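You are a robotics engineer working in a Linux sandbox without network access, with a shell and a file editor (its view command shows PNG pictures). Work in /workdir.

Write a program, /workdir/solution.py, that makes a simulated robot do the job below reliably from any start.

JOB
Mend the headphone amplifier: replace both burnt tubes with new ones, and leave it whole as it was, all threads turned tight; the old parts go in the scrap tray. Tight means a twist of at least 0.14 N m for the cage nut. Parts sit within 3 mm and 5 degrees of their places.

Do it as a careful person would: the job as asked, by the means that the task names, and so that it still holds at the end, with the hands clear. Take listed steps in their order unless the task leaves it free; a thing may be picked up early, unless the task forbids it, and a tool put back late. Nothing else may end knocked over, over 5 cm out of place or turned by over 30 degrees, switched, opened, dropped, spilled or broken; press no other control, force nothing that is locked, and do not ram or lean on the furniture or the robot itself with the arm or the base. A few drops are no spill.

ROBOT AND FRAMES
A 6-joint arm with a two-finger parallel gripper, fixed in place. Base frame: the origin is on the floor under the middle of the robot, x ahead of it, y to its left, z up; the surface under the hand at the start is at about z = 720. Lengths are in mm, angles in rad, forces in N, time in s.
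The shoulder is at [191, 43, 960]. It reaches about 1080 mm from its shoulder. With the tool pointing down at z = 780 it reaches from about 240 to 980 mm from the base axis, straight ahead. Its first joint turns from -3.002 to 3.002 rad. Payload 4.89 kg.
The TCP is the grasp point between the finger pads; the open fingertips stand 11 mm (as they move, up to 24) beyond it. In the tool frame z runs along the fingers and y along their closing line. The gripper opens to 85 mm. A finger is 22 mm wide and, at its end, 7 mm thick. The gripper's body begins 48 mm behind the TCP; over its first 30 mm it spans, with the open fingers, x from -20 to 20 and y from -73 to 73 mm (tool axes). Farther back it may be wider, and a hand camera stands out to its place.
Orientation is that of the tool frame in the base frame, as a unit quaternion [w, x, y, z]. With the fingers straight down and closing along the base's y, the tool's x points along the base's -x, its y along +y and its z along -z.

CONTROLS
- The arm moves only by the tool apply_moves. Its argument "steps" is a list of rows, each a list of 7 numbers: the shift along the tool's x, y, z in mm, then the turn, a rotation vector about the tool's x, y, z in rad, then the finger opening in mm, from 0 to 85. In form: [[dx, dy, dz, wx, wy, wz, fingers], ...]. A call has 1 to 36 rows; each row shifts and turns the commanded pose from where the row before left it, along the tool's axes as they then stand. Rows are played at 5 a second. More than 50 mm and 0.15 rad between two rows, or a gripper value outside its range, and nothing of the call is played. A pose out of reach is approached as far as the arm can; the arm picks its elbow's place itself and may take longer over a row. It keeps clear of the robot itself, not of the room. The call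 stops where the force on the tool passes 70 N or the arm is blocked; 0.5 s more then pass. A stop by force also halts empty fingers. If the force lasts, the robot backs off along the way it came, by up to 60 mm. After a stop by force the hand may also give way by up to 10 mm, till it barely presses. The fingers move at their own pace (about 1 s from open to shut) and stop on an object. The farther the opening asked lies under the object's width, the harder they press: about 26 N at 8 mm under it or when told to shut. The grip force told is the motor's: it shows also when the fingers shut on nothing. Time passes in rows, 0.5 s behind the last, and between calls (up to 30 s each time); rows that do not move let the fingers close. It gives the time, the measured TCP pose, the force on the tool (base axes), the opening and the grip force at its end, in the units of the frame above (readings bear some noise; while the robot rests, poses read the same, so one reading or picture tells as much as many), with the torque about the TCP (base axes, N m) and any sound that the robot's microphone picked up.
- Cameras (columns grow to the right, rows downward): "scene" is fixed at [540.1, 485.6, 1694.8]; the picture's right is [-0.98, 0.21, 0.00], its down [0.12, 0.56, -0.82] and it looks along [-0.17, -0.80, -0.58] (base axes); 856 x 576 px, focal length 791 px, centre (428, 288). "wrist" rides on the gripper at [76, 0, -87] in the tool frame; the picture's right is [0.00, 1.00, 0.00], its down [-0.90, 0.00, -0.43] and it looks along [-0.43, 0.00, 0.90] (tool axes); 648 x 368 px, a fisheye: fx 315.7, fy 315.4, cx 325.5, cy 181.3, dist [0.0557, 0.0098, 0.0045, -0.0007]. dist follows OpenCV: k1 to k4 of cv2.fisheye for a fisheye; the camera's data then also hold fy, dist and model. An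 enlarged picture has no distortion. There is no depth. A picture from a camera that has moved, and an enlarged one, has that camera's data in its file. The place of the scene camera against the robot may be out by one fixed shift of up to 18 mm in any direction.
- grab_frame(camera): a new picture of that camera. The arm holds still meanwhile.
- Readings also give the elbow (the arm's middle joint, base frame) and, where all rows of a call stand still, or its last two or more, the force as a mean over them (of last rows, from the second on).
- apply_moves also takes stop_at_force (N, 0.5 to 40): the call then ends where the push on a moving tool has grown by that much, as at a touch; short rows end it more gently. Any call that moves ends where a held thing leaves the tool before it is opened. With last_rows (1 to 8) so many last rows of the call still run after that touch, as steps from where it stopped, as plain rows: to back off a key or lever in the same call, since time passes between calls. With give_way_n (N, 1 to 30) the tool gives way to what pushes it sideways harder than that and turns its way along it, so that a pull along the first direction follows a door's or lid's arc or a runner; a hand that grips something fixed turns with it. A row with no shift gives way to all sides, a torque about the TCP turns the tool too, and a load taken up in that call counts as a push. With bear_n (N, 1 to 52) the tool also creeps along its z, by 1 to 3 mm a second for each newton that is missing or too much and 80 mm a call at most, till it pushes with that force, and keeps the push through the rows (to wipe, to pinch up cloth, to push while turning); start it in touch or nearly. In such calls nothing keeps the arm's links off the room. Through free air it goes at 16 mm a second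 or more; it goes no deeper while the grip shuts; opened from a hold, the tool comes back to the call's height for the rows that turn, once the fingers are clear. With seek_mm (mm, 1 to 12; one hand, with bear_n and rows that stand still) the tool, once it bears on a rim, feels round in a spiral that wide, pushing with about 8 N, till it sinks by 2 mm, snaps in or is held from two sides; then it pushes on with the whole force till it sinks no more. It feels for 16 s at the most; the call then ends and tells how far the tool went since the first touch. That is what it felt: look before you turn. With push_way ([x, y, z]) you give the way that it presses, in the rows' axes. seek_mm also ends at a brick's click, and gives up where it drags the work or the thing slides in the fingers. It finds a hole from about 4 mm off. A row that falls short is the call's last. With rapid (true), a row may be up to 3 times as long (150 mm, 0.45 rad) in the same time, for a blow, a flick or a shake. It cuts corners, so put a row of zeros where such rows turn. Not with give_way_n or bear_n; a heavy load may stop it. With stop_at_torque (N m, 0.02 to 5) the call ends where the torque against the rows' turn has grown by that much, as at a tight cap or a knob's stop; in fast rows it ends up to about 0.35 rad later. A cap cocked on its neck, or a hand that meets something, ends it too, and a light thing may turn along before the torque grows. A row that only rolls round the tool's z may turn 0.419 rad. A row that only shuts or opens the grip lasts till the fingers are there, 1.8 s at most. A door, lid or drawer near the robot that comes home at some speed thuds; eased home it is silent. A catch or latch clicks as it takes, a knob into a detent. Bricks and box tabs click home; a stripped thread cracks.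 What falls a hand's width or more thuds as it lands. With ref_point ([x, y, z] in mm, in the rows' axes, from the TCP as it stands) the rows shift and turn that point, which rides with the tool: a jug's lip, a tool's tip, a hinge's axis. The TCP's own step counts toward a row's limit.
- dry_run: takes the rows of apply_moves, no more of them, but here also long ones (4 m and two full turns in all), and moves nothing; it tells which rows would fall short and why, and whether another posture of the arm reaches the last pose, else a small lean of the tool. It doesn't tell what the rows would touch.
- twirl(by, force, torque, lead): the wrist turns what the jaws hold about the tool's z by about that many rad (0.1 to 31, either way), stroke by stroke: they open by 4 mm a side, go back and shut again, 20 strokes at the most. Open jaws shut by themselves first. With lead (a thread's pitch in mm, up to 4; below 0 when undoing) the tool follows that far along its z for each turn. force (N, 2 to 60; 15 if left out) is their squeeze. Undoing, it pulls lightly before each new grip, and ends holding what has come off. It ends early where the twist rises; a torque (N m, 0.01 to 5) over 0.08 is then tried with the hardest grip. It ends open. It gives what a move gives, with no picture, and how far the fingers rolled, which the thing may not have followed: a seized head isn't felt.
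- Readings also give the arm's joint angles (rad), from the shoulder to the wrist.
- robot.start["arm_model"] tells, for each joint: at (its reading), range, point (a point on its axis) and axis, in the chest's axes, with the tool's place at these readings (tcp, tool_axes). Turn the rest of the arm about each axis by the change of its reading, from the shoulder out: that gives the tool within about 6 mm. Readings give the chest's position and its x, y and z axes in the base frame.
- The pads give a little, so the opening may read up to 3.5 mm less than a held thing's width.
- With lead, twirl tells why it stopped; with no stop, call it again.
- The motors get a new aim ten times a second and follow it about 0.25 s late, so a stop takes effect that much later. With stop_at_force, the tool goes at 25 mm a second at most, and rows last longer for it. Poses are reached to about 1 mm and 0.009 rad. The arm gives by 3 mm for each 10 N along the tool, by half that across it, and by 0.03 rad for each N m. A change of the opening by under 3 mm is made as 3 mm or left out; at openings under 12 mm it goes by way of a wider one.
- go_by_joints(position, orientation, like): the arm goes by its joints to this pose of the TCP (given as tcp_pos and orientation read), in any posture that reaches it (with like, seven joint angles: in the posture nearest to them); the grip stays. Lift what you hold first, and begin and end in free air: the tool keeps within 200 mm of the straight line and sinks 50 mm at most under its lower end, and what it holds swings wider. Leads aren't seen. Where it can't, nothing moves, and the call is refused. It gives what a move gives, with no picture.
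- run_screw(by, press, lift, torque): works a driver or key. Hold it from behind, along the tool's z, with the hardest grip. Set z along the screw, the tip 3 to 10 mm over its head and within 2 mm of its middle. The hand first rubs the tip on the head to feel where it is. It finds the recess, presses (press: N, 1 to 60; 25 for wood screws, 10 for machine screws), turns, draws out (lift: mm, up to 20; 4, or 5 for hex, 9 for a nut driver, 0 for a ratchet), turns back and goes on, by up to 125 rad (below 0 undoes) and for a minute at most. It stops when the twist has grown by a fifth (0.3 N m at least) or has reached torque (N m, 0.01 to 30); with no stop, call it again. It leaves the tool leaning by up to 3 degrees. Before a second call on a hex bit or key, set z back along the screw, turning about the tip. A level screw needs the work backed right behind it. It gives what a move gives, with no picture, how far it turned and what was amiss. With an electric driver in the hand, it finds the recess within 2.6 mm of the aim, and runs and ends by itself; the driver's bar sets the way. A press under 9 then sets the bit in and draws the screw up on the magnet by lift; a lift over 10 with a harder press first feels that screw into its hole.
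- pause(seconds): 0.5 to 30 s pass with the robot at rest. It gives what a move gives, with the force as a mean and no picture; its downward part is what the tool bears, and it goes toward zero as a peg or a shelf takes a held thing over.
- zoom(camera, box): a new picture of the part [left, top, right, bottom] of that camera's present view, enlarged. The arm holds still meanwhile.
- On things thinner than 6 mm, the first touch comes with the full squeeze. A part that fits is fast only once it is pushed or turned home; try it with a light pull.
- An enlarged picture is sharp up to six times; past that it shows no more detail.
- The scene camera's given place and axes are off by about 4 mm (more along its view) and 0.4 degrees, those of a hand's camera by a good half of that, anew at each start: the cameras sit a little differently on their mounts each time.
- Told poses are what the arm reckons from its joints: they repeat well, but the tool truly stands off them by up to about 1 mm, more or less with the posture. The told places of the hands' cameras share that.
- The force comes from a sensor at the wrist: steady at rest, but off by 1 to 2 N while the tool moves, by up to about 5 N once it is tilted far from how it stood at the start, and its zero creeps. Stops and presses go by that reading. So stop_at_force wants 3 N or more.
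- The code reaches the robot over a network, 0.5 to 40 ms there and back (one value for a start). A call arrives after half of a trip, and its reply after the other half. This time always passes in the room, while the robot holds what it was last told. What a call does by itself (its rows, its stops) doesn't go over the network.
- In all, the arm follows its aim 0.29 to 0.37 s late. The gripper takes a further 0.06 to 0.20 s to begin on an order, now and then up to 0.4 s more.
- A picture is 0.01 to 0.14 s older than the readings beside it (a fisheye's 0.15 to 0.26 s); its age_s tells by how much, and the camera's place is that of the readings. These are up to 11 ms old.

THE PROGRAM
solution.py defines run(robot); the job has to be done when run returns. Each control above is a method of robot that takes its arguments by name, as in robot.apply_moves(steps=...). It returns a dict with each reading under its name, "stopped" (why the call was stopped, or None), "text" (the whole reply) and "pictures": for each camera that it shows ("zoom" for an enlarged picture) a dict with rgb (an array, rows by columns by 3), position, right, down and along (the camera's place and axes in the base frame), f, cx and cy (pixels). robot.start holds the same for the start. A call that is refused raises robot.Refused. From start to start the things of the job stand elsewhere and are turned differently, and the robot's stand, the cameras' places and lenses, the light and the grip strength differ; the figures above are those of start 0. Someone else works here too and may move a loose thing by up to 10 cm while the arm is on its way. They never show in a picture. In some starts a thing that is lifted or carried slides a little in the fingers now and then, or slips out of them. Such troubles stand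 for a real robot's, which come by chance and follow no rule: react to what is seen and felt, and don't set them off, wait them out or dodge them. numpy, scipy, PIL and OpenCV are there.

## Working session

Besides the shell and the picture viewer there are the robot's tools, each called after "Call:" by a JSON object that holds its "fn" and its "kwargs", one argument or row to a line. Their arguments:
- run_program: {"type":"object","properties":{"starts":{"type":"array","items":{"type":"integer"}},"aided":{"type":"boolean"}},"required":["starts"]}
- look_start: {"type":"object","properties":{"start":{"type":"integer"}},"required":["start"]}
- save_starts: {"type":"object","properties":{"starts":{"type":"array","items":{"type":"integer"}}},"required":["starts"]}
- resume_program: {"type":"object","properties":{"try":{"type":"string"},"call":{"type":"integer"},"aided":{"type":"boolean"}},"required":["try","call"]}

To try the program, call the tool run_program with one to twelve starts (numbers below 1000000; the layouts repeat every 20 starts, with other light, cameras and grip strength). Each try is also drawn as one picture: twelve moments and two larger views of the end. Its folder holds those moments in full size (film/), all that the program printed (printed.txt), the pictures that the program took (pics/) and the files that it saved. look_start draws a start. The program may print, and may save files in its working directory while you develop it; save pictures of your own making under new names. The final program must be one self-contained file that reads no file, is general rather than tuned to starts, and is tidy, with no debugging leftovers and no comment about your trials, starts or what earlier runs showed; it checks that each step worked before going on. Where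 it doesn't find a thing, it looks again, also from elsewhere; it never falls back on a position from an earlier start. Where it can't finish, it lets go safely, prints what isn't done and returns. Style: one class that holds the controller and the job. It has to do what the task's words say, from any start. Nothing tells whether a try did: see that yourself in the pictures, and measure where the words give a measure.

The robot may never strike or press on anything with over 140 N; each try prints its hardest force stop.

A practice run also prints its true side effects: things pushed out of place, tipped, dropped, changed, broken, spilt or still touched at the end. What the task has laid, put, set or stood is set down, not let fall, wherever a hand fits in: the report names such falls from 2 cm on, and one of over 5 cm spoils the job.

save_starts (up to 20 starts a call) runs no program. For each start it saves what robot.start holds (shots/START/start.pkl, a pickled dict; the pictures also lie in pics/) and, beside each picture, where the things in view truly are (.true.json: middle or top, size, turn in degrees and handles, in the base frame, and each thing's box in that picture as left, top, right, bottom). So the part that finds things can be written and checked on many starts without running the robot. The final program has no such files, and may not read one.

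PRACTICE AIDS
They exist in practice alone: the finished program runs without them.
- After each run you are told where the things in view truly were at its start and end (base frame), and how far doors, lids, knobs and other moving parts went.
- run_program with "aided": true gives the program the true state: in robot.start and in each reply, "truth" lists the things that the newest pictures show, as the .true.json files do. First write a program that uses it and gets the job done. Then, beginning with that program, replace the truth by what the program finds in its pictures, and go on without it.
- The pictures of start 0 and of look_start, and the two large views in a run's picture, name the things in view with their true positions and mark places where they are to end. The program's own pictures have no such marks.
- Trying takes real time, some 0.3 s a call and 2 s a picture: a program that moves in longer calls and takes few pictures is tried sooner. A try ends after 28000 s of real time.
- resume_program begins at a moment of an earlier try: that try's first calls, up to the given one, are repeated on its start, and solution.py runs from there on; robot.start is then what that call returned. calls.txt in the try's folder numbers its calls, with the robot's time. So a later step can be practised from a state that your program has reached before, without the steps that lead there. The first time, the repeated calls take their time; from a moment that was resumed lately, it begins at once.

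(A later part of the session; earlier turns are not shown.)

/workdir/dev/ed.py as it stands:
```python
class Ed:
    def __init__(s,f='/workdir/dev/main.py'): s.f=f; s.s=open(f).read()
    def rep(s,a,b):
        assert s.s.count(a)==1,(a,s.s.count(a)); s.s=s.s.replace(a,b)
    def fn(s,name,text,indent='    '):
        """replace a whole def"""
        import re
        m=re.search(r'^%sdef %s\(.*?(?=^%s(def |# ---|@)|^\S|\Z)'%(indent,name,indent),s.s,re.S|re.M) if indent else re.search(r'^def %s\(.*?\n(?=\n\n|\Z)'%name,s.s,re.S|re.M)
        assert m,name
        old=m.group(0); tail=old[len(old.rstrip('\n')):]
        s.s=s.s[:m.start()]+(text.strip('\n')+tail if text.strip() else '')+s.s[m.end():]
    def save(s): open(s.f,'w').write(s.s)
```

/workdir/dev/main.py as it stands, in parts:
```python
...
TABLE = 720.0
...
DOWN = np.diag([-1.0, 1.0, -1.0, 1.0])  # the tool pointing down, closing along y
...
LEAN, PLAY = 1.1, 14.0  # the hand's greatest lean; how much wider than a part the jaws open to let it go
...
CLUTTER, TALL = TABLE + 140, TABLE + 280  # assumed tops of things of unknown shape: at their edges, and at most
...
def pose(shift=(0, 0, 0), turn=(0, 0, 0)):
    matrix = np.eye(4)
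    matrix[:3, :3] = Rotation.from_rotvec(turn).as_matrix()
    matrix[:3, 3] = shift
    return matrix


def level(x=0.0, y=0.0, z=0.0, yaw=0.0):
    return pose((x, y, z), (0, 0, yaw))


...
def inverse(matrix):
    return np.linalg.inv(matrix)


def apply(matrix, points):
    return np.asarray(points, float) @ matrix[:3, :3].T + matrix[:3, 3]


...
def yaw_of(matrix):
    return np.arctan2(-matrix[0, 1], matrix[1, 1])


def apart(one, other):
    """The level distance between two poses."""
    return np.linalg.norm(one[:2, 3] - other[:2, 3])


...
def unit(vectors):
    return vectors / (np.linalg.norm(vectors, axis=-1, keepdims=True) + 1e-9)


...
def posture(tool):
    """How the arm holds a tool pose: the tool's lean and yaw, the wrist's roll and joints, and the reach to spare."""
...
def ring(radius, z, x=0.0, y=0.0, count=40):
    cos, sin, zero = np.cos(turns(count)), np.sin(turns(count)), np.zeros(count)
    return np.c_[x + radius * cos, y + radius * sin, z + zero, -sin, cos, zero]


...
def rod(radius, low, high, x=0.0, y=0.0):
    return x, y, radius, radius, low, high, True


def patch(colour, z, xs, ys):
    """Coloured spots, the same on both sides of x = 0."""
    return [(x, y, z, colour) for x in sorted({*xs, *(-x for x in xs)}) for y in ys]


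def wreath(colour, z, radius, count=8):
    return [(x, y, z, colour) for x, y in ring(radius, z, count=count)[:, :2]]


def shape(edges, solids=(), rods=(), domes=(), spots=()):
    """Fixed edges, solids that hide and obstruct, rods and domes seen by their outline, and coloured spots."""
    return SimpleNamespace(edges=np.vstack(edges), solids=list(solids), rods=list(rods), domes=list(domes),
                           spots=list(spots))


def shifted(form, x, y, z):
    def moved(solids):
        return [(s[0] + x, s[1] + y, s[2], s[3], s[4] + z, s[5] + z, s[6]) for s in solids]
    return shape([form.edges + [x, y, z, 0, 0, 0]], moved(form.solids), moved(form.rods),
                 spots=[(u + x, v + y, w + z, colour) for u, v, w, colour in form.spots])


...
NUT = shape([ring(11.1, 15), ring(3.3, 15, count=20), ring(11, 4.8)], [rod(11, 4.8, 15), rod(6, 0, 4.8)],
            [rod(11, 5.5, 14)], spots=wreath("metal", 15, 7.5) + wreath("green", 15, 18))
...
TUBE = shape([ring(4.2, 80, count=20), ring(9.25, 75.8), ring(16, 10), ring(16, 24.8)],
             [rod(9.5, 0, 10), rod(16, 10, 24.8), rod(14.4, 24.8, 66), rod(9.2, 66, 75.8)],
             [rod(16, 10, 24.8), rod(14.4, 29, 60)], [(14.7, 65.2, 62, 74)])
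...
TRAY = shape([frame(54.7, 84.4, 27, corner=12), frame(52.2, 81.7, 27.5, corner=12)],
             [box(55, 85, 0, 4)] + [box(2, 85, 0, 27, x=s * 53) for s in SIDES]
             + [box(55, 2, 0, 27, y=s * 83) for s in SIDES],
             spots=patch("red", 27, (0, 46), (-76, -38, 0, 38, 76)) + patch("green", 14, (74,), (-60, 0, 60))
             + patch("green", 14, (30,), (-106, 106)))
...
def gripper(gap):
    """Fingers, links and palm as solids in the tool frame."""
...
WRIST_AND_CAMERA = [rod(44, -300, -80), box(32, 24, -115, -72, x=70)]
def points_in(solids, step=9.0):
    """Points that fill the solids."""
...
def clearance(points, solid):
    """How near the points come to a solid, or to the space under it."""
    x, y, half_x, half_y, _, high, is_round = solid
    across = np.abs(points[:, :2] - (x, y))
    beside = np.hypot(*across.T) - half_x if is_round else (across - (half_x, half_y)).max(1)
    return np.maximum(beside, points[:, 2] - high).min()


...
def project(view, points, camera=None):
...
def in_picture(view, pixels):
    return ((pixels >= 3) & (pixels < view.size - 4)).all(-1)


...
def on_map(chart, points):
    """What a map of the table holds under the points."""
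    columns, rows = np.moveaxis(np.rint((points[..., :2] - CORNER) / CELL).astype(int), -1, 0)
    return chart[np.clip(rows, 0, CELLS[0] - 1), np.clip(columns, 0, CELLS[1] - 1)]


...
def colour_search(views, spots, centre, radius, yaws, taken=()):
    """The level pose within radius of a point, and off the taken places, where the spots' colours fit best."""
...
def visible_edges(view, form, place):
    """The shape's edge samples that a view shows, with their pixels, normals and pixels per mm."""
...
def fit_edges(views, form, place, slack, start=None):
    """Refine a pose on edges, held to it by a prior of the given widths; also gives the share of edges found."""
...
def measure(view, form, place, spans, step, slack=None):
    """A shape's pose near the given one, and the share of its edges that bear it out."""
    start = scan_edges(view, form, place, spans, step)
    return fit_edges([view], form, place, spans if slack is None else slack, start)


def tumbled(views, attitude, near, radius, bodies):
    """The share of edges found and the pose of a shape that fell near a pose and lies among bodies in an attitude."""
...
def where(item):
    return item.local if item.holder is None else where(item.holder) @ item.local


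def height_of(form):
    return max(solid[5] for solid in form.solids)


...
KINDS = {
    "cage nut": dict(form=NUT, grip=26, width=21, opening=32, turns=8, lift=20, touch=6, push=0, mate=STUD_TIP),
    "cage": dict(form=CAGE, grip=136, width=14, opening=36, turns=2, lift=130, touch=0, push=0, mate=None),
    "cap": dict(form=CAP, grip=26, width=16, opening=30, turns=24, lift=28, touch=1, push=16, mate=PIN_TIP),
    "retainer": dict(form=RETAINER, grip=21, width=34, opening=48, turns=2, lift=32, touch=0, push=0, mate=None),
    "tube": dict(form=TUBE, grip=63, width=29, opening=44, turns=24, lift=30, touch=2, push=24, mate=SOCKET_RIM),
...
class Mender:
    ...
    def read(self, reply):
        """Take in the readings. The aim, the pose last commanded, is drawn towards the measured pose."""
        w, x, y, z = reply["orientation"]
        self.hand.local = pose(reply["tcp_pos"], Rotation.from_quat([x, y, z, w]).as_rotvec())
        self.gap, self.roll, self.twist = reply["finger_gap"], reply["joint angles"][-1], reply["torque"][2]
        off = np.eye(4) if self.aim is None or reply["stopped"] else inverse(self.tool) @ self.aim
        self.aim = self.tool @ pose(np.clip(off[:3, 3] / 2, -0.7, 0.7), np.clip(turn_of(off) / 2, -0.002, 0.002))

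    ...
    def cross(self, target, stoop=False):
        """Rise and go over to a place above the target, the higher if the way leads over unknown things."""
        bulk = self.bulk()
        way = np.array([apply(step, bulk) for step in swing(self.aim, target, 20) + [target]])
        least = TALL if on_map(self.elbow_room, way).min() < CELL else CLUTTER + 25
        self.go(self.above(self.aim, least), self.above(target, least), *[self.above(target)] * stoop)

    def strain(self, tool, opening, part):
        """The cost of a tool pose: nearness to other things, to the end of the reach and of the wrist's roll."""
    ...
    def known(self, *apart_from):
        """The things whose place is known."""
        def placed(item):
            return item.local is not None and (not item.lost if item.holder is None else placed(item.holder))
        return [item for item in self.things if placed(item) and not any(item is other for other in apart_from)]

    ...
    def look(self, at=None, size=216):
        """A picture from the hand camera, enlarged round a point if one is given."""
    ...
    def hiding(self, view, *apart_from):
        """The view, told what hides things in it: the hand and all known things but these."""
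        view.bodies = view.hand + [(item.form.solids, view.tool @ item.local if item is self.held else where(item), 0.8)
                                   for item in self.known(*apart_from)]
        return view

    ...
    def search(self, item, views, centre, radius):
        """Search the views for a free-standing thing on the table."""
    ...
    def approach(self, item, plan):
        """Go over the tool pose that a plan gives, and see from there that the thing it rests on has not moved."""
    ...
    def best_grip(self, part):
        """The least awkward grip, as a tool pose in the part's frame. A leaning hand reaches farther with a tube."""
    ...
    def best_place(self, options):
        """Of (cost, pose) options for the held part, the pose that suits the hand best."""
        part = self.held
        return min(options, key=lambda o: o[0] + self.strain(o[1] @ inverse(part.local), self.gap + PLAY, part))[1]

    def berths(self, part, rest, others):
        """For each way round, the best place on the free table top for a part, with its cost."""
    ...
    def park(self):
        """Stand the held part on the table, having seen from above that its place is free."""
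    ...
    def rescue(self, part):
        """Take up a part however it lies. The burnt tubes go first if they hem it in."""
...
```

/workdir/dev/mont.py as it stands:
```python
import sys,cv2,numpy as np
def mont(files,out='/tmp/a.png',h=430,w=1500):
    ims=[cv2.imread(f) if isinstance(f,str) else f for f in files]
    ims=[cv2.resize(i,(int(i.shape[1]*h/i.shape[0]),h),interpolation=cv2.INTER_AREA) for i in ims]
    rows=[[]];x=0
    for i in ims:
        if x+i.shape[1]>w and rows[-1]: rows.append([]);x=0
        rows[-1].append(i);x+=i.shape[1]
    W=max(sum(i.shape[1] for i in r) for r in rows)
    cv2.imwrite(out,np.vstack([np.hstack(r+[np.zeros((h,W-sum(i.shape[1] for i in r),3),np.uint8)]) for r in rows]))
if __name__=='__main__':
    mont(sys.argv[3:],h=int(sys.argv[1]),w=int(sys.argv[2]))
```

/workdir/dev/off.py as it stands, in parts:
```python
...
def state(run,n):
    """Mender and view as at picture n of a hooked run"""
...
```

Call:
{"fn": "run_program", "kwargs": {
  "starts": [12,13,14,15,19,0],
  "aided": true
}}

```text
start 12: the program ran to its end; ended at 480 s after 251 calls; force stops 0; side effects: ha burnt0 was dropped, not set down; picture: runs/018_start12/film.png
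truly, at the start (base frame, mm): headphone amplifier middle [455.0, 381.0, 802.0], turned -47.0 degrees; tube cage middle [430.0, 358.0, 833.0], turned -47.0 degrees; new tube middle [645.0, 422.0, 770.0], turned -40.0 degrees; new tube middle [688.0, 472.0, 770.0], turned -40.0 degrees; cage nut middle [362.0, 430.0, 885.0], turned -47.0 degrees; cage nut middle [498.0, 286.0, 885.0], turned -47.0 degrees; scrap tray top [292.0, 856.0, 724.0], turned -31.0 degrees
truly, at the end (base frame, mm): headphone amplifier middle [455.0, 381.0, 802.0], turned -47.0 degrees; tube retainer middle [159.0, 640.0, 724.0], turned 46.0 degrees; tube cage middle [500.0, 610.0, 786.0], turned -30.0 degrees; new tube middle [645.0, 422.0, 770.0], turned -40.0 degrees; new tube middle [688.0, 472.0, 770.0], turned -40.0 degrees; retainer cap middle [294.0, 478.0, 728.0], turned -69.0 degrees; retainer cap middle [338.0, 511.0, 727.0], turned 100.0 degrees; cage nut middle [123.0, 899.0, 730.0], turned 43.0 degrees; cage nut middle [271.0, 603.0, 727.0], turned -103.0 degrees; burnt tube middle [188.0, 505.0, 735.0], turned 55.0 degrees; burnt tube middle [452.0, 335.0, 807.0], turned -47.0 degrees; scrap tray top [292.0, 856.0, 724.0], turned -31.0 degrees; tour t-shirt middle [40.0, 836.0, 757.0], its own corners (two of the hem, then the upper outer ends) [[93.0, 770.0, 722.0], [16.0, 822.0, 722.0], [101.0, 919.0, 721.0], [29.0, 742.0, 721.0]], the middle of its top edge [27.0, 947.0, 727.0], 17% lying open; scrap tray middle [292.0, 856.0, 734.0], turned -31.0 degrees

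start 13: the program ran to its end; ended at 179 s after 104 calls; force stops 0; side effects: ha scrap is still touched; picture: runs/018_start13/film.png
truly, at the start (base frame, mm): headphone amplifier middle [459.0, -408.0, 802.0], turned -168.0 degrees; tube retainer middle [452.0, -375.0, 848.0], turned -168.0 degrees; tube cage middle [452.0, -375.0, 833.0], turned -168.0 degrees; new tube middle [344.0, -721.0, 770.0], turned -128.0 degrees; new tube middle [396.0, -761.0, 770.0], turned -128.0 degrees; cage nut middle [548.0, -353.0, 885.0], turned -168.0 degrees; cage nut middle [355.0, -396.0, 885.0], turned -168.0 degrees; burnt tube middle [483.0, -368.0, 807.0], turned -168.0 degrees; burnt tube middle [420.0, -382.0, 807.0], turned -168.0 degrees; scrap tray top [773.0, -327.0, 724.0], turned -134.0 degrees; folded tour t-shirt middle [170.0, -793.0, 772.0], turned -135.0 degrees; folded tour t-shirt middle [168.0, -789.0, 751.0], turned -134.0 degrees
truly, at the end (base frame, mm): headphone amplifier middle [459.0, -408.0, 802.0], turned -168.0 degrees; tube retainer middle [452.0, -375.0, 848.0], turned -168.0 degrees; tube cage middle [452.0, -375.0, 833.0], turned -168.0 degrees; new tube middle [344.0, -721.0, 770.0], turned -128.0 degrees; new tube middle [396.0, -761.0, 770.0], turned -128.0 degrees; cage nut middle [678.0, -288.0, 727.0], turned -110.0 degrees; burnt tube middle [483.0, -368.0, 807.0], turned -168.0 degrees; burnt tube middle [420.0, -382.0, 807.0], turned -168.0 degrees; scrap tray top [784.0, -332.0, 724.0], turned -134.0 degrees; scrap tray middle [784.0, -332.0, 734.0], turned -134.0 degrees; tour t-shirt middle [765.0, -111.0, 757.0], its own corners (two of the hem, then the upper outer ends) [[699.0, -164.0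, 722.0], [751.0, -87.0, 722.0], [849.0, -171.0, 721.0], [672.0, -100.0, 721.0]], the middle of its top edge [876.0, -98.0, 727.0], 17% lying open; amplifier leaflet middle [684.0, -696.0, 853.0], turned -132.0 degrees
f(self,*a,**k)
           ~^^^^^^^^^^^^^
  File "solution.py", line 1033, in pick
    self.reach_for(part)
    ~~~~~~~~~~~~~~^^^^^^
  File "solution.py", line 1429, in g
    try: r=f(self,*a,**k)
           ~^^^^^^^^^^^^^
  File "solution.py", line 1017, in reach_for
    raise RuntimeError(f"the fingers met something over the {part.name}")
RuntimeError: the fingers met something over the cage nut

start 14: the program ran to its end; ended at 457 s after 246 calls; force stops 0; side effects: none; picture: runs/018_start14/film.png
truly, at the start (base frame, mm): headphone amplifier middle [509.0, 474.0, 802.0], turned -74.0 degrees; tube retainer middle [477.0, 464.0, 848.0], turned -74.0 degrees; tube cage middle [477.0, 464.0, 833.0], turned -74.0 degrees; new tube middle [691.0, 310.0, 770.0], turned -47.0 degrees; new tube middle [740.0, 355.0, 770.0], turned -47.0 degrees; cage nut middle [449.0, 559.0, 885.0], turned -74.0 degrees; cage nut middle [504.0, 369.0, 885.0], turned -74.0 degrees; burnt tube middle [468.0, 495.0, 807.0], turned -74.0 degrees; burnt tube middle [486.0, 433.0, 807.0], turned -74.0 degrees; scrap tray top [299.0, 734.0, 724.0], turned -73.0 degrees
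truly, at the end (base frame, mm): headphone amplifier middle [509.0, 474.0, 802.0], turned -74.0 degrees; tube retainer middle [477.0, 464.0, 848.0], turned -74.0 degrees; tube cage middle [320.0, 491.0, 786.0], turned -75.0 degrees; new tube middle [691.0, 310.0, 770.0], turned -47.0 degrees; new tube middle [740.0, 355.0, 770.0], turned -47.0 degrees; retainer cap middle [496.0, 397.0, 861.0], turned -69.0 degrees; cage nut middle [212.0, 470.0, 730.0], turned -132.0 degrees; cage nut middle [694.0, 230.0, 730.0], turned 47.0 degrees; burnt tube middle [468.0, 495.0, 807.0], turned -74.0 degrees; burnt tube middle [485.0, 433.0, 807.0], turned -74.0 degrees; scrap tray top [299.0, 734.0, 724.0], turned -73.0 degrees; tube stand middle [716.0, 332.0, 730.0], turned -47.0 degrees; amplifier leaflet middle [691.0, 654.0, 853.0], turned -45.0 degrees; folded tour t-shirt middle [758.0, 134.0, 772.0], turned -45.0 degrees; folded tour t-shirt middle [754.0, 132.0, 751.0], turned -44.0 degrees; folded tour t-shirt middle [758.0, 129.0, 730.0], turned -46.0 degrees
 in g
    try: r=f(self,*a,**k)
           ~^^^^^^^^^^^^^
  File "solution.py", line 1012, in reach_for
    self.inspect(part)
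    ~~~~~~~~~~~~^^^^^^
  File "solution.py", line 1429, in g
    try: r=f(self,*a,**k)
           ~^^^^^^^^^^^^^
  File "solution.py", line 957, in inspect
    raise RuntimeError(f"the {part.name} is not where it should be")
RuntimeError: the cap is not where it should be

start 15: the program ran to its end; ended at 457 s after 248 calls; force stops 0; side effects: ha burnt0 was dropped, not set down; picture: runs/018_start15/film.png
truly, at the start (base frame, mm): headphone amplifier middle [452.0, 557.0, 802.0], turned -22.0 degrees; tube retainer middle [439.0, 526.0, 848.0], turned -22.0 degrees; tube cage middle [439.0, 526.0, 833.0], turned -22.0 degrees; new tube middle [654.0, 427.0, 770.0], turned -54.0 degrees; new tube middle [707.0, 466.0, 770.0], turned -54.0 degrees; cage nut middle [347.0, 563.0, 885.0], turned -22.0 degrees; cage nut middle [530.0, 488.0, 885.0], turned -22.0 degrees; burnt tube middle [409.0, 538.0, 807.0], turned -22.0 degrees; burnt tube middle [468.0, 514.0, 807.0], turned -22.0 degrees; scrap tray top [302.0, 865.0, 724.0], turned -56.0 degrees
truly, at the end (base frame, mm): headphone amplifier middle [452.0, 557.0, 802.0], turned -22.0 degrees; tube retainer middle [501.0, 292.0, 724.0], turned -90.0 degrees; tube cage middle [150.0, 650.0, 786.0], turned 15.0 degrees; new tube middle [654.0, 427.0, 770.0], turned -54.0 degrees; new tube middle [707.0, 466.0, 770.0], turned -54.0 degrees; retainer cap middle [337.0, 371.0, 728.0], turned -15.0 degrees; retainer cap middle [397.0, 418.0, 728.0], turned -69.0 degrees; cage nut middle [402.0, 350.0, 730.0], turned 66.0 degrees; cage nut middle [326.0, 464.0, 727.0], turned 137.0 degrees; burnt tube middle [231.0, 609.0, 735.0], turned -45.0 degrees; burnt tube middle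 [468.0, 514.0, 807.0], turned -22.0 degrees; scrap tray top [302.0, 865.0, 724.0], turned -56.0 degrees; scrap tray middle [302.0, 865.0, 734.0], turned -56.0 degrees; tour t-shirt middle [41.0, 836.0, 757.0], its own corners (two of the hem, then the upper outer ends) [[94.0, 770.0, 722.0], [16.0, 822.0, 722.0], [101.0, 919.0, 721.0], [29.0, 742.0, 721.0]], the middle of its top edge [27.0, 947.0, 727.0], 17% lying open; amplifier leaflet middle [629.0, 762.0, 853.0], turned -46.0 degrees

start 19: the program ran to its end; ended at 467 s after 254 calls; force stops 0; side effects: ha burnt0 was dropped, not set down; picture: runs/018_start19/film.png
truly, at the start (base frame, mm): headphone amplifier middle [679.0, 49.0, 802.0], turned -74.0 degrees; tube cage middle [646.0, 39.0, 833.0], turned -74.0 degrees; new tube middle [740.0, -256.0, 770.0], turned -92.0 degrees; new tube middle [806.0, -258.0, 770.0], turned -92.0 degrees; cage nut middle [620.0, 135.0, 885.0], turned -74.0 degrees; cage nut middle [673.0, -56.0, 885.0], turned -74.0 degrees; burnt tube middle [638.0, 70.0, 807.0], turned -74.0 degrees; burnt tube middle [655.0, 9.0, 807.0], turned -74.0 degrees; scrap tray top [768.0, 290.0, 724.0], turned -86.0 degrees
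truly, at the end (base frame, mm): headphone amplifier middle [679.0, 49.0, 802.0], turned -74.0 degrees; tube retainer middle [539.0, 279.0, 724.0], turned -30.0 degrees; tube cage middle [552.0, -250.0, 786.0], turned -120.0 degrees; new tube middle [740.0, -256.0, 770.0], turned -92.0 degrees; new tube middle [806.0, -258.0, 770.0], turned -92.0 degrees; retainer cap middle [823.0, 124.0, 727.0], turned -127.0 degrees; retainer cap middle [746.0, -127.0, 728.0], turned -175.0 degrees; cage nut middle [883.0, 189.0, 727.0], turned 60.0 degrees; cage nut middle [811.0, 162.0, 730.0], turned -53.0 degrees; burnt tube middle [503.0, 185.0, 760.0], turned -61.0 degrees; burnt tube middle [655.0, 9.0, 807.0], turned -74.0 degrees; scrap tray top [768.0, 290.0, 724.0], turned -86.0 degrees; tour t-shirt middle [620.0, 462.0, 757.0], its own corners (two of the hem, then the upper outer ends) [[610.0, 378.0, 722.0], [593.0, 470.0, 722.0], [721.0, 479.0, 721.0], [545.0, 405.0, 721.0]], the middle of its top edge [689.0, 550.0, 727.0], 17% lying open; scrap tray middle [768.0, 290.0, 734.0], turned -86.0 degrees
dden
    rays = apply(back, points) - start + 1e-9
           ~~~~~^^^^^^^^^^^^^^
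  File "solution.py", line 65, in apply
    return np.asarray(points, float) @ matrix[:3, :3].T + matrix[:3, 3]
           ~~~~~~~~~~~~~~~~~~~~~~~~~~^~~~~~~~~~~~~~~~~~
ValueError: matmul: Input operand 1 has a mismatch in its core dimension 0, with gufunc signature (n?,k),(k,m?)->(n?,m?) (size 3 is different from 0)

start 0: the program ran to its end; ended at 352 s after 185 calls; force stops 4, the hardest at 79 N; side effects: ha cage is still touched; picture: runs/018_start0/film.png
truly, at the start (base frame, mm): headphone amplifier middle [279.0, -534.0, 802.0], turned -152.0 degrees; tube retainer middle [263.0, -504.0, 848.0], turned -152.0 degrees; tube cage middle [263.0, -504.0, 833.0], turned -152.0 degrees; new tube middle [167.0, -887.0, 770.0], turned -133.0 degrees; new tube middle [214.0, -932.0, 770.0], turned -133.0 degrees; cage nut middle [350.0, -457.0, 885.0], turned -152.0 degrees; cage nut middle [175.0, -550.0, 885.0], turned -152.0 degrees; burnt tube middle [291.0, -489.0, 807.0], turned -152.0 degrees; burnt tube middle [234.0, -519.0, 807.0], turned -152.0 degrees; scrap tray top [647.0, -540.0, 724.0], turned -126.0 degrees
truly, at the end (base frame, mm): headphone amplifier middle [279.0, -534.0, 802.0], turned -152.0 degrees; tube retainer middle [263.0, -504.0, 848.0], turned -152.0 degrees; tube cage middle [263.0, -502.0, 833.0], turned -152.0 degrees; new tube middle [167.0, -887.0, 770.0], turned -133.0 degrees; new tube middle [214.0, -932.0, 770.0], turned -133.0 degrees; cage nut middle [523.0, -598.0, 727.0], turned 177.0 degrees; cage nut middle [413.0, -462.0, 727.0], turned -86.0 degrees; burnt tube middle [291.0, -489.0, 807.0], turned -152.0 degrees; burnt tube middle [234.0, -519.0, 807.0], turned -152.0 degrees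; scrap tray top [647.0, -540.0, 724.0], turned -126.0 degrees; scrap tray middle [647.0, -540.0, 734.0], turned -126.0 degrees; tour t-shirt middle [589.0, -288.0, 757.0], its own corners (two of the hem, then the upper outer ends) [[522.0, -341.0, 722.0], [574.0, -264.0, 722.0], [672.0, -348.0, 721.0], [495.0, -276.0, 721.0]], the middle of its top edge [699.0, -274.0, 727.0], 17% lying open; amplifier leaflet middle [505.0, -861.0, 853.0], turned -137.0 degrees
f(self,*a,**k)
           ~^^^^^^^^^^^^^
  File "solution.py", line 1033, in pick
    self.reach_for(part)
    ~~~~~~~~~~~~~~^^^^^^
  File "solution.py", line 1429, in g
    try: r=f(self,*a,**k)
           ~^^^^^^^^^^^^^
  File "solution.py", line 1017, in reach_for
    raise RuntimeError(f"the fingers met something over the {part.name}")
RuntimeError: the fingers met something over the cage nut
```

```bash
cd /workdir; grep -h LANDED runs/018_*/log.txt | tr -s ' ' | cut -d' ' -f5-| cut -c1-120; tail -32 runs/018_start19/log.txt | grep -v "\^\|try:" | cut -c1-140 | head -24; grep -n "MISHAP\|STOP" runs/018_start0/log.txt | cut -c1-170| head -20
```

```text
cage nut cut 1 from 197 off [ 52.84 -168.86] [523.0, -598.0, 727.0] 180 [720.0, 735.0]
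cage nut cut 3 from 197 off [-54.66 -38.07] [416.0, -468.0, 727.0] 0 [720.0, 735.0]
cage nut cut 5 from 197 off [-37.58 -20.24] [413.0, -462.0, 727.0] 0 [720.0, 735.0]
cage nut cut 1 from 197 off [-66.86 198.93] [123.0, 899.0, 730.0] 90 [716.0, 745.0]
cage nut cut 5 from 196 off [ 40.97 -73.68] [271.0, 603.0, 727.0] 180 [720.0, 735.0]
retainer cap cut 4 from 183 off [ 9.78 -18.65] [294.0, 478.0, 728.0] 87 [717.0, 739.0]
retainer cap cut 3 from 184 off [ 18.2 -18.31] [338.0, 511.0, 727.0] 180 [720.0, 735.0]
burnt tube cut 1 from 183 off [-42.07 35.45] [188.0, 505.0, 735.0] 92 [713.0, 758.0]
cage nut cut 3 from 197 off [118.24 -78.23] [678.0, -288.0, 727.0] 0 [720.0, 735.0]
cage nut cut 1 from 197 off [-157.69 139.91] [212.0, 470.0, 730.0] 90 [716.0, 745.0]
cage nut cut 3 from 197 off [154.68 79.81] [694.0, 230.0, 730.0] 90 [716.0, 745.0]
retainer cap cut 1 from 184 off [ 2.81 -0.63] [683.0, 430.0, 727.0] 0 [720.0, 735.0]
retainer cap cut 3 from 183 off [-16.36 7.08] [663.0, 436.0, 727.0] 0 [720.0, 735.0]
retainer cap cut 5 from 183 off [-67.47 49.18] [599.0, 484.0, 727.0] 180 [720.0, 735.0]
cage nut cut 1 from 197 off [ 71.37 -69.66] [402.0, 350.0, 730.0] 90 [716.0, 745.0]
cage nut cut 4 from 198 off [-35.86 46.49] [326.0, 464.0, 727.0] 180 [720.0, 735.0]
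retainer cap cut 4 from 184 off [-44.46 -51.52] [337.0, 371.0, 728.0] 88 [717.0, 739.0]
retainer cap cut 2 from 183 off [-3.59 8.02] [397.0, 418.0, 728.0] 88 [717.0, 739.0]
burnt tube cut 4 from 183 off [-11.08 85.44] [231.0, 609.0, 735.0] 92 [715.0, 755.0]
cage nut cut 4 from 197 off [-46.58 9.23] [775.0, 111.0, 727.0] 0 [720.0, 735.0]
cage nut cut 4 from 197 off [ 66.27 104.17] [883.0, 189.0, 727.0] 180 [720.0, 735.0]
cage nut cut 1 from 198 off [-18.76 61.33] [811.0, 162.0, 730.0] 90 [716.0, 745.0]
retainer cap cut 4 from 184 off [ 7.59 31.81] [823.0, 124.0, 727.0] 180 [720.0, 735.0]
retainer cap cut 2 from 182 off [-4.54 22.77] [746.0, -127.0, 728.0] 88 [717.0, 739.0]
burnt tube cut 2 from 183 off [13.61 -4.66] [503.0, 185.0, 760.0] 0 [720.0, 800.0]
  File "solution.py", line 1008, in reach_for
    self.approach(part.holder or part, lambda: where(part) @ self.best_grip(part))
  File "solution.py", line 985, in approach
    self.find(item)
  File "solution.py", line 1429, in g
  File "solution.py", line 864, in find
    if self.confirm(item, view, item.local):
  File "solution.py", line 1429, in g
  File "solution.py", line 838, in confirm
    form = self.assembly(item)
  File "solution.py", line 815, in assembly
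    return joined([item.form] + [shifted(part.form, *part.local[:3, 3]) for part in self.family(item)[1:]])
  File "solution.py", line 202, in joined
    covered = hidden(5000 * UP, np.array([spot[:3] for spot in spots], float), [(solids, np.eye(4), -2.0)])
  File "solution.py", line 333, in hidden
    rays = apply(back, points) - start + 1e-9
  File "solution.py", line 65, in apply
    return np.asarray(points, float) @ matrix[:3, :3].T + matrix[:3, 3]
ValueError: matmul: Input operand 1 has a mismatch in its core dimension 0, with gufunc signature (n?,k),(k,m?)->(n?,m?) (size 3 is differen

 254  466.7 END real 1040.356879234314
204: 155  300.8   STOP stopped in row 3: the force on the tool passed its limit at 77 N (the readings are from after the stop); the commanded pose is now the measured one
205: 155  300.8   MISHAP the fingers met something over the cage nut
236: 165  318.2   STOP stopped in row 3: the force on the tool passed its limit at 76 N (the readings are from after the stop); the commanded pose is now the measured one
237: 165  318.2   MISHAP the fingers met something over the cage nut
268: 175  335.2   STOP stopped in row 3: the force on the tool passed its limit at 79 N (the readings are from after the stop); the commanded pose is now the measured one
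269: 175  335.2   MISHAP the fingers met something over the cage nut
300: 185  352.2   STOP stopped in row 3: the force on the tool passed its limit at 76 N (the readings are from after the stop); the commanded pose is now the measured one
301: 185  352.2   MISHAP the fingers met something over the cage nut
```

```bash
cd /workdir; python3 - <<'E'
import glob,re,collections,numpy as np
H=collections.defaultdict(list); N=0
for f in sorted(glob.glob('runs/*/log.txt')):
    if int(f[5:8]) in (14,15,16,18): continue
    name=None; first=False; txt=open(f).read(); N+='mount_part' in txt
    for l in txt.split('\n'):
        if '> mount_part' in l: first=True
        m=re.search(r'> aim_at (.*)',l)
        if m: name=m.group(1).strip()
        m=re.search(r'hold \((\S+) (\S+) (\S+) y\S+ t(\S+)\)',l)
        if m and first: H[name].append((float(m.group(3)),f[5:-8])); first=False
print(N)
for k,v in H.items():
    z=np.array([a for a,_ in v]); med=np.median(z)
    print(k,len(z),med,[(round(a-med,1),b) for a,b in v if a-med>2.2 and k!='new tube' or k=='new tube' and a-med>2.2])
# moved small parts
for f in sorted(glob.glob('runs/*/log.txt')):
    if int(f[5:8]) in (14,15,16,18): continue
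    L=open(f).read().split('\n')
    for i,l in enumerate(L):
        m=re.search(r'> search (cap|cage nut|cage|retainer|new tube)\b',l)
        if m and '< search True' in ''.join(L[i:i+8]): print(f[5:-8],l.split()[0],m.group(1),end='; ')
E
```

```text
36
new tube (-32.0 -0.0 47.0 y180.0 t0.0) 1 62.5 []
new tube (32.0 0.0 47.0 y30.0 t0.0) 1 60.7 []
retainer (0.0 0.0 124.0 y0.0 t0.0) 2 25.65 []
cap (-70.0 0.0 133.0 y-0.0 t0.0) 1 26.1 []
cap (70.0 0.0 133.0 y-0.0 t0.0) 1 26.4 []
cage (-0.0 -0.0 47.0 y0.0 t0.0) 1 136.2 []
cage nut (-99.0 -0.0 157.0 y-0.0 t0.0) 1 26.9 []
cage nut (-99.0 0.0 157.0 y-0.0 t0.0) 2 27.2 []
cage nut (99.0 0.0 157.0 y0.0 t0.0) 2 26.9 []
new tube (-32.0 0.0 47.0 y180.0 t0.0) 1 63.1 []
new tube (32.0 -0.0 47.0 y0.0 t0.0) 1 64.0 []
cap (-70.0 -0.0 133.0 y0.0 t0.0) 1 27.4 []
cap (70.0 0.0 133.0 y0.0 t0.0) 1 26.7 []
cage (0.0 0.0 47.0 y-0.0 t0.0) 1 136.6 []
cage nut (-99.0 0.0 157.0 y0.0 t0.0) 3 27.3 []
new tube (-32.0 0.0 47.0 y0.0 t0.0) 1 63.6 []
new tube (32.0 0.0 47.0 y165.0 t0.0) 1 60.5 []
retainer (-0.0 -0.0 124.0 y0.0 t0.0) 1 26.9 []
cap (-70.0 0.0 133.0 y180.0 t0.0) 1 25.1 []
cap (70.0 0.0 133.0 y180.0 t0.0) 1 25.9 []
cage (-0.0 0.0 47.0 y0.0 t0.0) 1 136.5 []
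cage nut (-99.0 -0.0 157.0 y180.0 t0.0) 1 26.4 []
new tube 66 64.0 [(np.float64(3.1), '011_start0'), (np.float64(7.8), '011_start3'), (np.float64(4.0), '011_start4'), (np.float64(5.6), '017_start43')]
retainer 31 25.8 [(np.float64(4.4), '010_start10')]
cap 62 27.4 []
cage 28 136.2 [(np.float64(2.2), '010_start21'), (np.float64(6.9), '011_start1'), (np.float64(2.4), '017_start47'), (np.float64(4.5), '017_start50')]
cage nut 56 26.9 []
009_start0 348 cage; 009_start13 292 cage; 010_start24 258 retainer; 010_start31 257 retainer; 010_start37 282 cap; 011_start1 423 cage nut; 011_start3 346 cap; 011_start3 392 cage; 017_start44 414 cage nut; 017_start45 301 cap; 017_start50 316 cap; 017_start51 292 cap; 
```

```bash
cd /workdir; cat > /tmp/t32.py <<'E'
import sys,re; sys.path.insert(0,'/workdir/dev')
from off import *
rng=np.random.default_rng(0); res=[]
def gap(m,tool,part):
    pts=apply(tool,points_in(gripper(part.opening)+WRIST_AND_CAMERA))
    g=[(min(clearance(apply(inverse(where(i)),pts),s) for s in i.form.solids),i.name) for i in m.known(part)]
    g.append((np.maximum(on_map(m.elbow_room,pts),pts[:,2]-CLUTTER).min(),'clutter'))
    return min(g)
for s in range(40,52):
    run=f'017_start{s}'; L=open(f'/workdir/runs/{run}/log.txt').read().split('\n')
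    for name,k in (('cap',2),('cage nut',2)):
        idx=[i for i,l in enumerate(L) if l.endswith('> pick '+name)][k]
        n=int(re.search(r'fit v(\d+)',''.join(L[idx:idx+12])).group(1)); m,v=state(run,n)
        part=(m.caps if name=='cap' else m.nuts)[0]; P=part.local
        for t in range(8):
            a,r=rng.uniform(0,6.28),rng.uniform(50,100); Q=level(r*np.cos(a),r*np.sin(a))@P
            if min(clearance(apply(inverse(where(i)),Q[None,:3,3]),sd) for i in m.known(part) for sd in i.form.solids)<21 or on_map(m.elbow_room,Q[:3,3])<15 or on_map(m.inland,Q[:3,3])<15: continue
            part.local=Q; T=Q@m.best_grip(part); res.append((name,m.strain(T,part.opening,part),*gap(m,T,part),posture(T).spare))
print(len(res)); 
for r in sorted(res,key=lambda r:-r[1])[:30]: print(r[0],'%.0f %.1f'%r[1:3],r[3],'%.0f'%r[4],end=' | ')
E
time python3 /tmp/t32.py
```

```text
122
cage nut 3029 -8.9 cage 309 | cage nut 1713 -0.3 amplifier 321 | cap 1325 1.7 amplifier 251 | cap 1237 -3.8 cage 303 | cap 1226 -3.8 cage 172 | cage nut 1048 0.2 scrap tray 134 | cap 937 0.0 clutter 212 | cage nut 886 2.2 cage 182 | cage nut 855 1.7 amplifier 249 | cage nut 801 0.0 clutter 215 | cap 685 4.0 clutter 225 | cage nut 661 3.1 amplifier 326 | cap 523 0.0 clutter 245 | cage nut 515 5.2 amplifier 303 | cage nut 482 0.0 clutter 264 | cage nut 482 0.0 clutter 277 | cap 476 0.0 clutter 218 | cap 474 0.0 clutter 265 | cap 474 0.0 clutter 208 | cap 474 0.0 clutter 245 | cage nut 474 0.0 clutter 203 | cap 474 0.0 clutter 280 | cap 474 0.0 clutter 248 | cap 473 0.0 clutter 240 | cage nut 473 0.0 clutter 273 | cage nut 473 0.0 clutter 135 | cage nut 473 0.0 clutter 51 | cage nut 473 0.0 clutter 156 | cage nut 473 0.0 clutter 140 | cap 473 0.0 clutter 242 | 
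real	0m8.353s
user	0m8.085s
sys	0m0.236s
```

```bash
cd /workdir; cat > /tmp/cases.py <<'E'
import sys,re,glob,ast; sys.path.insert(0,'/workdir/dev')
from off import *
def cases():
    out=[]
    for f in sorted(glob.glob('/workdir/runs/018_*/log.txt')):
        run=f.split('/')[-2]; pics=sorted(int(p[-8:-4]) for p in glob.glob(f[:-7]+'v*.pkl'))
        for l in open(f):
            m=re.search(r'^\s*(\d+).*LANDED (.*) cut.*\] (\[.*?\]) (\d+) \[',l)
            if m:
                n=int(m.group(1)); tilt=int(m.group(4)); i=pics.index(n)
                out.append(dict(run=run,name=m.group(2),c=np.array(ast.literal_eval(m.group(3))),tilt=tilt,pics=pics[i:i+(7 if tilt>5 else 1)]))
    return out
E
cat > /tmp/t33.py <<'E'
import sys; sys.path.insert(0,'/tmp')
from cases import *
ims=[]
for c in cases():
    if c['tilt']>5:
        m,v=state(c['run'],c['pics'][-1]); q=project(v,c['c']); r=130 if 'tube' not in c['name'] else 260
        im=cv2.getRectSubPix(np.ascontiguousarray(v.rgb[:,:,::-1]),(2*r,2*r),tuple(map(float,q))); im=cv2.resize(im,(200,200))
        cv2.putText(im,f"{c['name'][-4:]} {c['tilt']}",(3,14),0,.5,(0,0,255)); ims.append(im)
print(len(ims),v.rgb.shape)
while len(ims)%6: ims.append(ims[0]*0)
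cv2.imwrite('/tmp/a.png',np.vstack([np.hstack(ims[i:i+6]) for i in range(0,len(ims),6)]))
E
python3 /tmp/t33.py
```

```text
18 (648, 648, 3)
```

View /tmp/a.png

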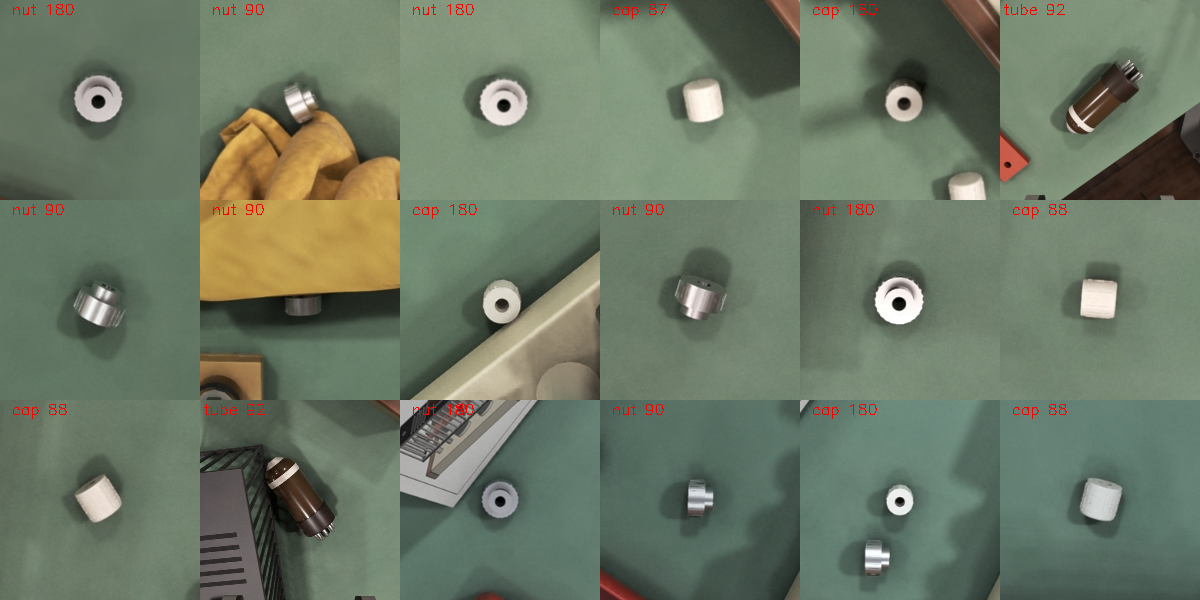

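```bash
cd /workdir; cp dev/main.py dev/main_018.py; cat > /tmp/e41.py <<'E'
import sys; sys.path.insert(0,'/workdir/dev')
from ed import Ed
e=Ed()
e.rep('''NUT = shape([ring(11.1, 15), ring(3.3, 15, count=20), ring(11, 4.8)], [rod(11, 4.8, 15), rod(6, 0, 4.8)],
            [rod(11, 5.5, 14)], spots=wreath("metal", 15, 7.5) + wreath("green", 15, 18))
CAP = shape([ring(7.95, 15), ring(8, 0.7)], [rod(8, 0, 14.5)], [rod(8, 1, 13)],
            spots=wreath("metal", 15, 4.5, 6) + [(0, 0, 15, "metal")] + wreath("green", 11, 15))
''','''NUT = shape([ring(11.1, 15), ring(3.3, 15, count=20), ring(11, 4.8), ring(6, 0, count=24), ring(3.3, 0, count=20)],
            [rod(11, 4.8, 15), rod(6, 0, 4.8)], [rod(11, 5.5, 14), rod(6, 0, 4.8)],
            spots=wreath("metal", 15, 7.5) + wreath("green", 15, 18))
CAP = shape([ring(7.95, 15), ring(8, 0.7), ring(3, 0, count=20)], [rod(8, 0, 14.5)], [rod(8, 1, 13)],
            spots=wreath("metal", 15, 4.5, 6) + [(0, 0, 15, "metal")] + wreath("green", 11, 15))
SMALL_PART = wreath("metal", 11, 5) + wreath("green", 8, 19)  # a nut or a cap, however it lies
''')
e.rep('''[(14.7, 65.2, 62, 74)])
''','''[(14.7, 65.2, 62, 74)],
             spots=[spot for z in (17, 32, 44, 56) for spot in patch("dark", z, (0, 7), (0,))
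                    + patch("green", z, (27,), (0,))])
''')
e.rep('''def solve_mount(sightings, place):''','''def resting(views, form, near):
    """The share of edges found and the pose of a small round shape that stands or lies on the table near a pose."""
    middle, found = height_of(form) / 2, []
    form = shifted(form, 0, 0, -middle)
    standing = [(level(z=middle) @ pose(turn=(roll, 0, 0)), [7, 7, 0, 0, 0, 0]) for roll in (0, np.pi)]
    lying = [(level(z=form.solids[0][2], yaw=yaw) @ pose(turn=(np.pi / 2, 0, 0)), [7, 0, 7, 0, 0.2, 0])
             for yaw in turns(16)]
    for rest, spans in standing + lying:
        places, shares = zip(*(measure(view, form, near @ rest, spans, 1.2) for view in views))
        counts = np.array([len(visible_edges(view, form, place)[0]) for view, place in zip(views, places)])
        place = places[np.argmax(shares * counts)]
        place = fit_edges(views, form, place, spans)[0] @ level(z=-middle)
        found.append(((np.array(shares) - 0.4) @ counts, shares @ counts / max(counts.sum(), 100), place))
    return max(found, key=lambda one: one[0])[1:]


def solve_mount(sightings, place):''')
e.rep('''# Grips for a part that lies askew''','''KINDS["tube"]["attitudes"] = [(TUBE, s * np.pi / 2, (12, 18) if s else (36, 38), (0.1, 0.1)) for s in (0, -1, 1)]
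# Grips for a part that lies askew''')
e.rep('''SEEK = [''','''KINDS["tube"]["holds"] = [(level(z=46, yaw=yaw) @ pose(turn=(0, lean, 0)) @ level(z=-5), 29, 1200 * (lean > 0.8))
                          for yaw in turns(12) for lean in (0, 0.4, 0.8, 1.2, 1.6, 2)]
KINDS["cage nut"]["holds"], KINDS["cap"]["holds"] = small_holds(21), small_holds(16)
SEEK = [''')
e.rep('''# How each kind of part is handled.''','''def small_holds(width):
    """Grips on a nut or cap that stands, lies or is upside down; those cost least that let it be stood upright."""
    rests = [(level(yaw=yaw), (0, 0.3, 0.55, 0.8), (0, 0, 0, 0)) for yaw in turns(12)]
    rests += [(pose((0, 0, 15), (np.pi, 0, 0)) @ level(yaw=yaw), (0, 0.4, 0.8), (2, 2, 1)) for yaw in turns(12)]
    rests += [(pose((0, -width / 2, 9), (-np.pi / 2, 0, 0)) @ level(yaw=np.pi / 2), (-0.8, -0.4, 0, 0.4), (0, 1, 1, 1))]
    return [(rest @ level(z=1.2 + 11 * abs(np.sin(lean))) @ pose(turn=(0, lean, 0)), width, 1200 * regrips)
            for rest, leans, counts in rests for lean, regrips in zip(leans, counts)]


# How each kind of part is handled.''')
e.fn('locate','''
    def circle(self, place, size=None):
        """Pictures of a place from four sides, enlarged if a size is given."""
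        views = []
        for roll in np.array([2.3, 0.8, -0.8, -2.3]) * (np.sign(self.roll) or 1):
            over = level(*place[:2, 3], 1060)
            self.cross(over @ level(yaw=posture(over @ DOWN).bearing - roll) @ level(-60) @ DOWN)
            views.append(self.look(place[:3, 3], size) if size else self.look())
        return views

    def locate(self, part):
        """Look at where a large part was lost, and see how it lies."""
        views = self.circle(level(*part.local[:2, 3], TABLE + 60), 340)
        for view in views:
            view.bodies = view.hand + [(TRAY.solids, self.tray.local, 2)]
        bodies, share, place = [(item.form.solids, where(item), -1) for item in self.known()], 0.0, None
        for radius, attitude in itertools.product((90, 220), part.attitudes):
            if share < 0.7:
                share, place = max((share, place), tumbled(views, attitude, part.local, radius, bodies),
                                   key=lambda found: found[0])
        if share < 0.5:
            raise RuntimeError(f"the {part.name} was not found after it fell")
        return place @ pose((0, 0, 8), (np.pi, 0, 0)) if part is self.retainer and place[2, 2] < 0 else place

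    def locate_small(self, part):
        """Look round where a nut or cap was lost, then closely at what has its colour, and see how it lies."""
        views = [self.hiding(view) for view in self.circle(part.local)]
        taken = [where(item) for item in self.known()]
        for _ in range(4):
            taken.append(colour_search(views, SMALL_PART, (*part.local[:2, 3], TABLE), 350, [0.0], taken))
            share, place = resting([self.hiding(view) for view in self.circle(taken[-1], 110)], part.form, taken[-1])
            if share > 0.5:
                return place
        raise RuntimeError(f"the {part.name} was not found on the table")
''')
e.rep('''        self.opening = part.opening
        self.approach(part.holder or part, lambda: where(part) @ self.best_grip(part))
''','''        self.opening, before = part.opening, where(part)
        self.approach(part.holder or part, lambda: where(part) @ self.best_grip(part))
        if part.holder is None and apart(before, part.local) > 10 and self.hemmed_in(part):
            raise RuntimeError(f"the {part.name} has been moved close to something")
''')
e.rep('''    def reach_for(self, part):''','''    def hemmed_in(self, part):
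        return self.strain(part.local @ self.best_grip(part), part.opening, part) > 700

    def reach_for(self, part):''')
e.rep('''        rest = pose(turn=-unit(lean) * max(np.linalg.norm(lean) - (LEAN if part is self.cage else 0.8), 0))
        return self.best_place(self.berths(part, rest, others))
''','''        tilt = max(np.linalg.norm(lean) - (LEAN if part is self.cage else 0.82), 0)
        if part.turns > 2:
            tilt = np.pi / 2 * np.ceil(tilt / (np.pi / 2))
        return self.best_place(self.berths(part, pose(turn=-unit(lean) * tilt), others))
''')
e.fn('recover','''
    def recover(self, part):
        """Find a lost part; if it lies askew, on something or hemmed in, set it on the open table and look again."""
        points = points_in(part.form.solids, 300)
        for _ in range(6):
            if self.held:
                self.park()
            part.local = self.locate_small(part) if part.form in (NUT, CAP) else self.locate(part)
            if np.abs(apply(part.local, points[points[:, 2] == 0])[:, 2] - TABLE).max() < 3:
                part.local = level(*part.local[:2, 3], TABLE, yaw_of(part.local))
                if not self.hemmed_in(part):
                    return
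            self.rescue(part)
        raise RuntimeError(f"the {part.name} could not be set straight")
''')
e.rep('part.form in (NUT, CAP)','part.form is NUT or part.form is CAP')
e.rep('''                if part.turns < 3 and self.held is not part:''','''                if self.held is not part and (part.turns < 3 or part.holder is None):''')
e.save()
E
python3 /tmp/e41.py
cat > /tmp/t34.py <<'E'
import sys; sys.path.insert(0,'/tmp')
from cases import *
for c in cases():
    if 'tube' in c['name']: continue
    m,v=state(c['run'],c['pics'][0]); part=[t for t in m.things if t.lost][0]
    v=m.hiding(v); taken=[where(i) for i in m.known()]; d=[]
    for k in range(3):
        taken.append(colour_search([v],SMALL_PART,(*part.local[:2,3],TABLE),350,[0.],taken)); d.append(np.linalg.norm(taken[-1][:2,3]-c['c'][:2]))
    print(c['run'],c['name'],c['tilt'],np.array(d).round(),'inpic',in_picture(v,project(v,c['c'])),end=' ')
    if c['tilt']>5:
        vs=[m.hiding(state(c['run'],n)[1]) for n in c['pics'][1:5]]; vs=[x for x in vs if in_picture(x,project(x,c['c']))]
        t=time.time(); s,P=resting(vs,part.form,level(c['c'][0]+2,c['c'][1]-2,TABLE))
        print(len(vs),'share %.2f tilt %.0f'%(s,np.degrees(np.arccos(np.clip(P[2,2],-1,1)))),apply(P,(0,0,7.5))-c['c'],'%.1fs'%(time.time()-t),end='')
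    print()
E
python3 /tmp/t34.py
```

```text
018_start0 cage nut 180 [  1. 107. 291.] inpic True 4 share 0.66 tilt 180 [-0.33 -1.2   0.5 ] 5.5s
018_start0 cage nut 0 [  1.  79. 129.] inpic True 
018_start0 cage nut 0 [262. 272. 265.] inpic True 
018_start12 cage nut 90 [  4. 238. 325.] inpic True 3 share 0.51 tilt 90 [ 0.43 -2.32  1.  ] 5.2s
018_start12 cage nut 180 [  1. 179.  96.] inpic True 4 share 0.67 tilt 0 [-1.18 -1.46  0.5 ] 6.6s
018_start12 retainer cap 87 [  1. 182. 277.] inpic True 4 share 0.71 tilt 90 [-0.41 -2.   -0.  ] 5.6s
018_start12 retainer cap 180 [  2. 322. 316.] inpic True 4 share 0.71 tilt 180 [ 0.72 -2.05 -0.  ] 5.9s
018_start13 cage nut 0 [  2. 237. 100.] inpic True 
018_start14 cage nut 90 [  9.   5. 130.] inpic True 4 share 0.52 tilt 90 [-0.81 -0.51  1.  ] 5.2s
018_start14 cage nut 90 [221.  92.  44.] inpic True 4 share 0.56 tilt 90 [-0.99 -1.97  1.  ] 6.7s
018_start14 retainer cap 0 [  2.  89. 115.] inpic True 
018_start14 retainer cap 0 [  2. 107. 138.] inpic True 
018_start14 retainer cap 180 [176.   2.  95.] inpic True 4 share 0.93 tilt 180 [-0.52 -0.44  0.  ] 6.4s
018_start15 cage nut 90 [  1. 108. 111.] inpic True 4 share 0.56 tilt 90 [ 0.42 -0.45  1.  ] 7.1s
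018_start15 cage nut 180 [  2.  91. 101.] inpic True 4 share 0.68 tilt 180 [0.49 0.3  0.5 ] 7.1s
018_start15 retainer cap 88 [  3. 405. 408.] inpic True 4 share 0.69 tilt 90 [ 0.22 -0.45 -0.  ] 6.1s
018_start15 retainer cap 88 [  2. 336. 331.] inpic True 4 share 0.64 tilt 90 [ 1.25  0.45 -0.  ] 6.3s
018_start19 cage nut 0 [  1. 217. 162.] inpic True 
018_start19 cage nut 180 [  4.  32. 187.] inpic True 4 share 0.73 tilt 180 [-0.08 -1.24  0.5 ] 6.5s
018_start19 cage nut 90 [  3. 247. 175.] inpic True 4 share 0.56 tilt 90 [ 0.02 -0.61  1.  ] 6.4s
018_start19 retainer cap 180 [  0. 215. 136.] inpic True 4 share 0.89 tilt 180 [ 0.29 -0.63 -0.  ] 6.7s
018_start19 retainer cap 88 [  2. 170. 176.] inpic True 4 share 0.78 tilt 90 [-0.16 -0.16 -0.  ] 6.1s
```

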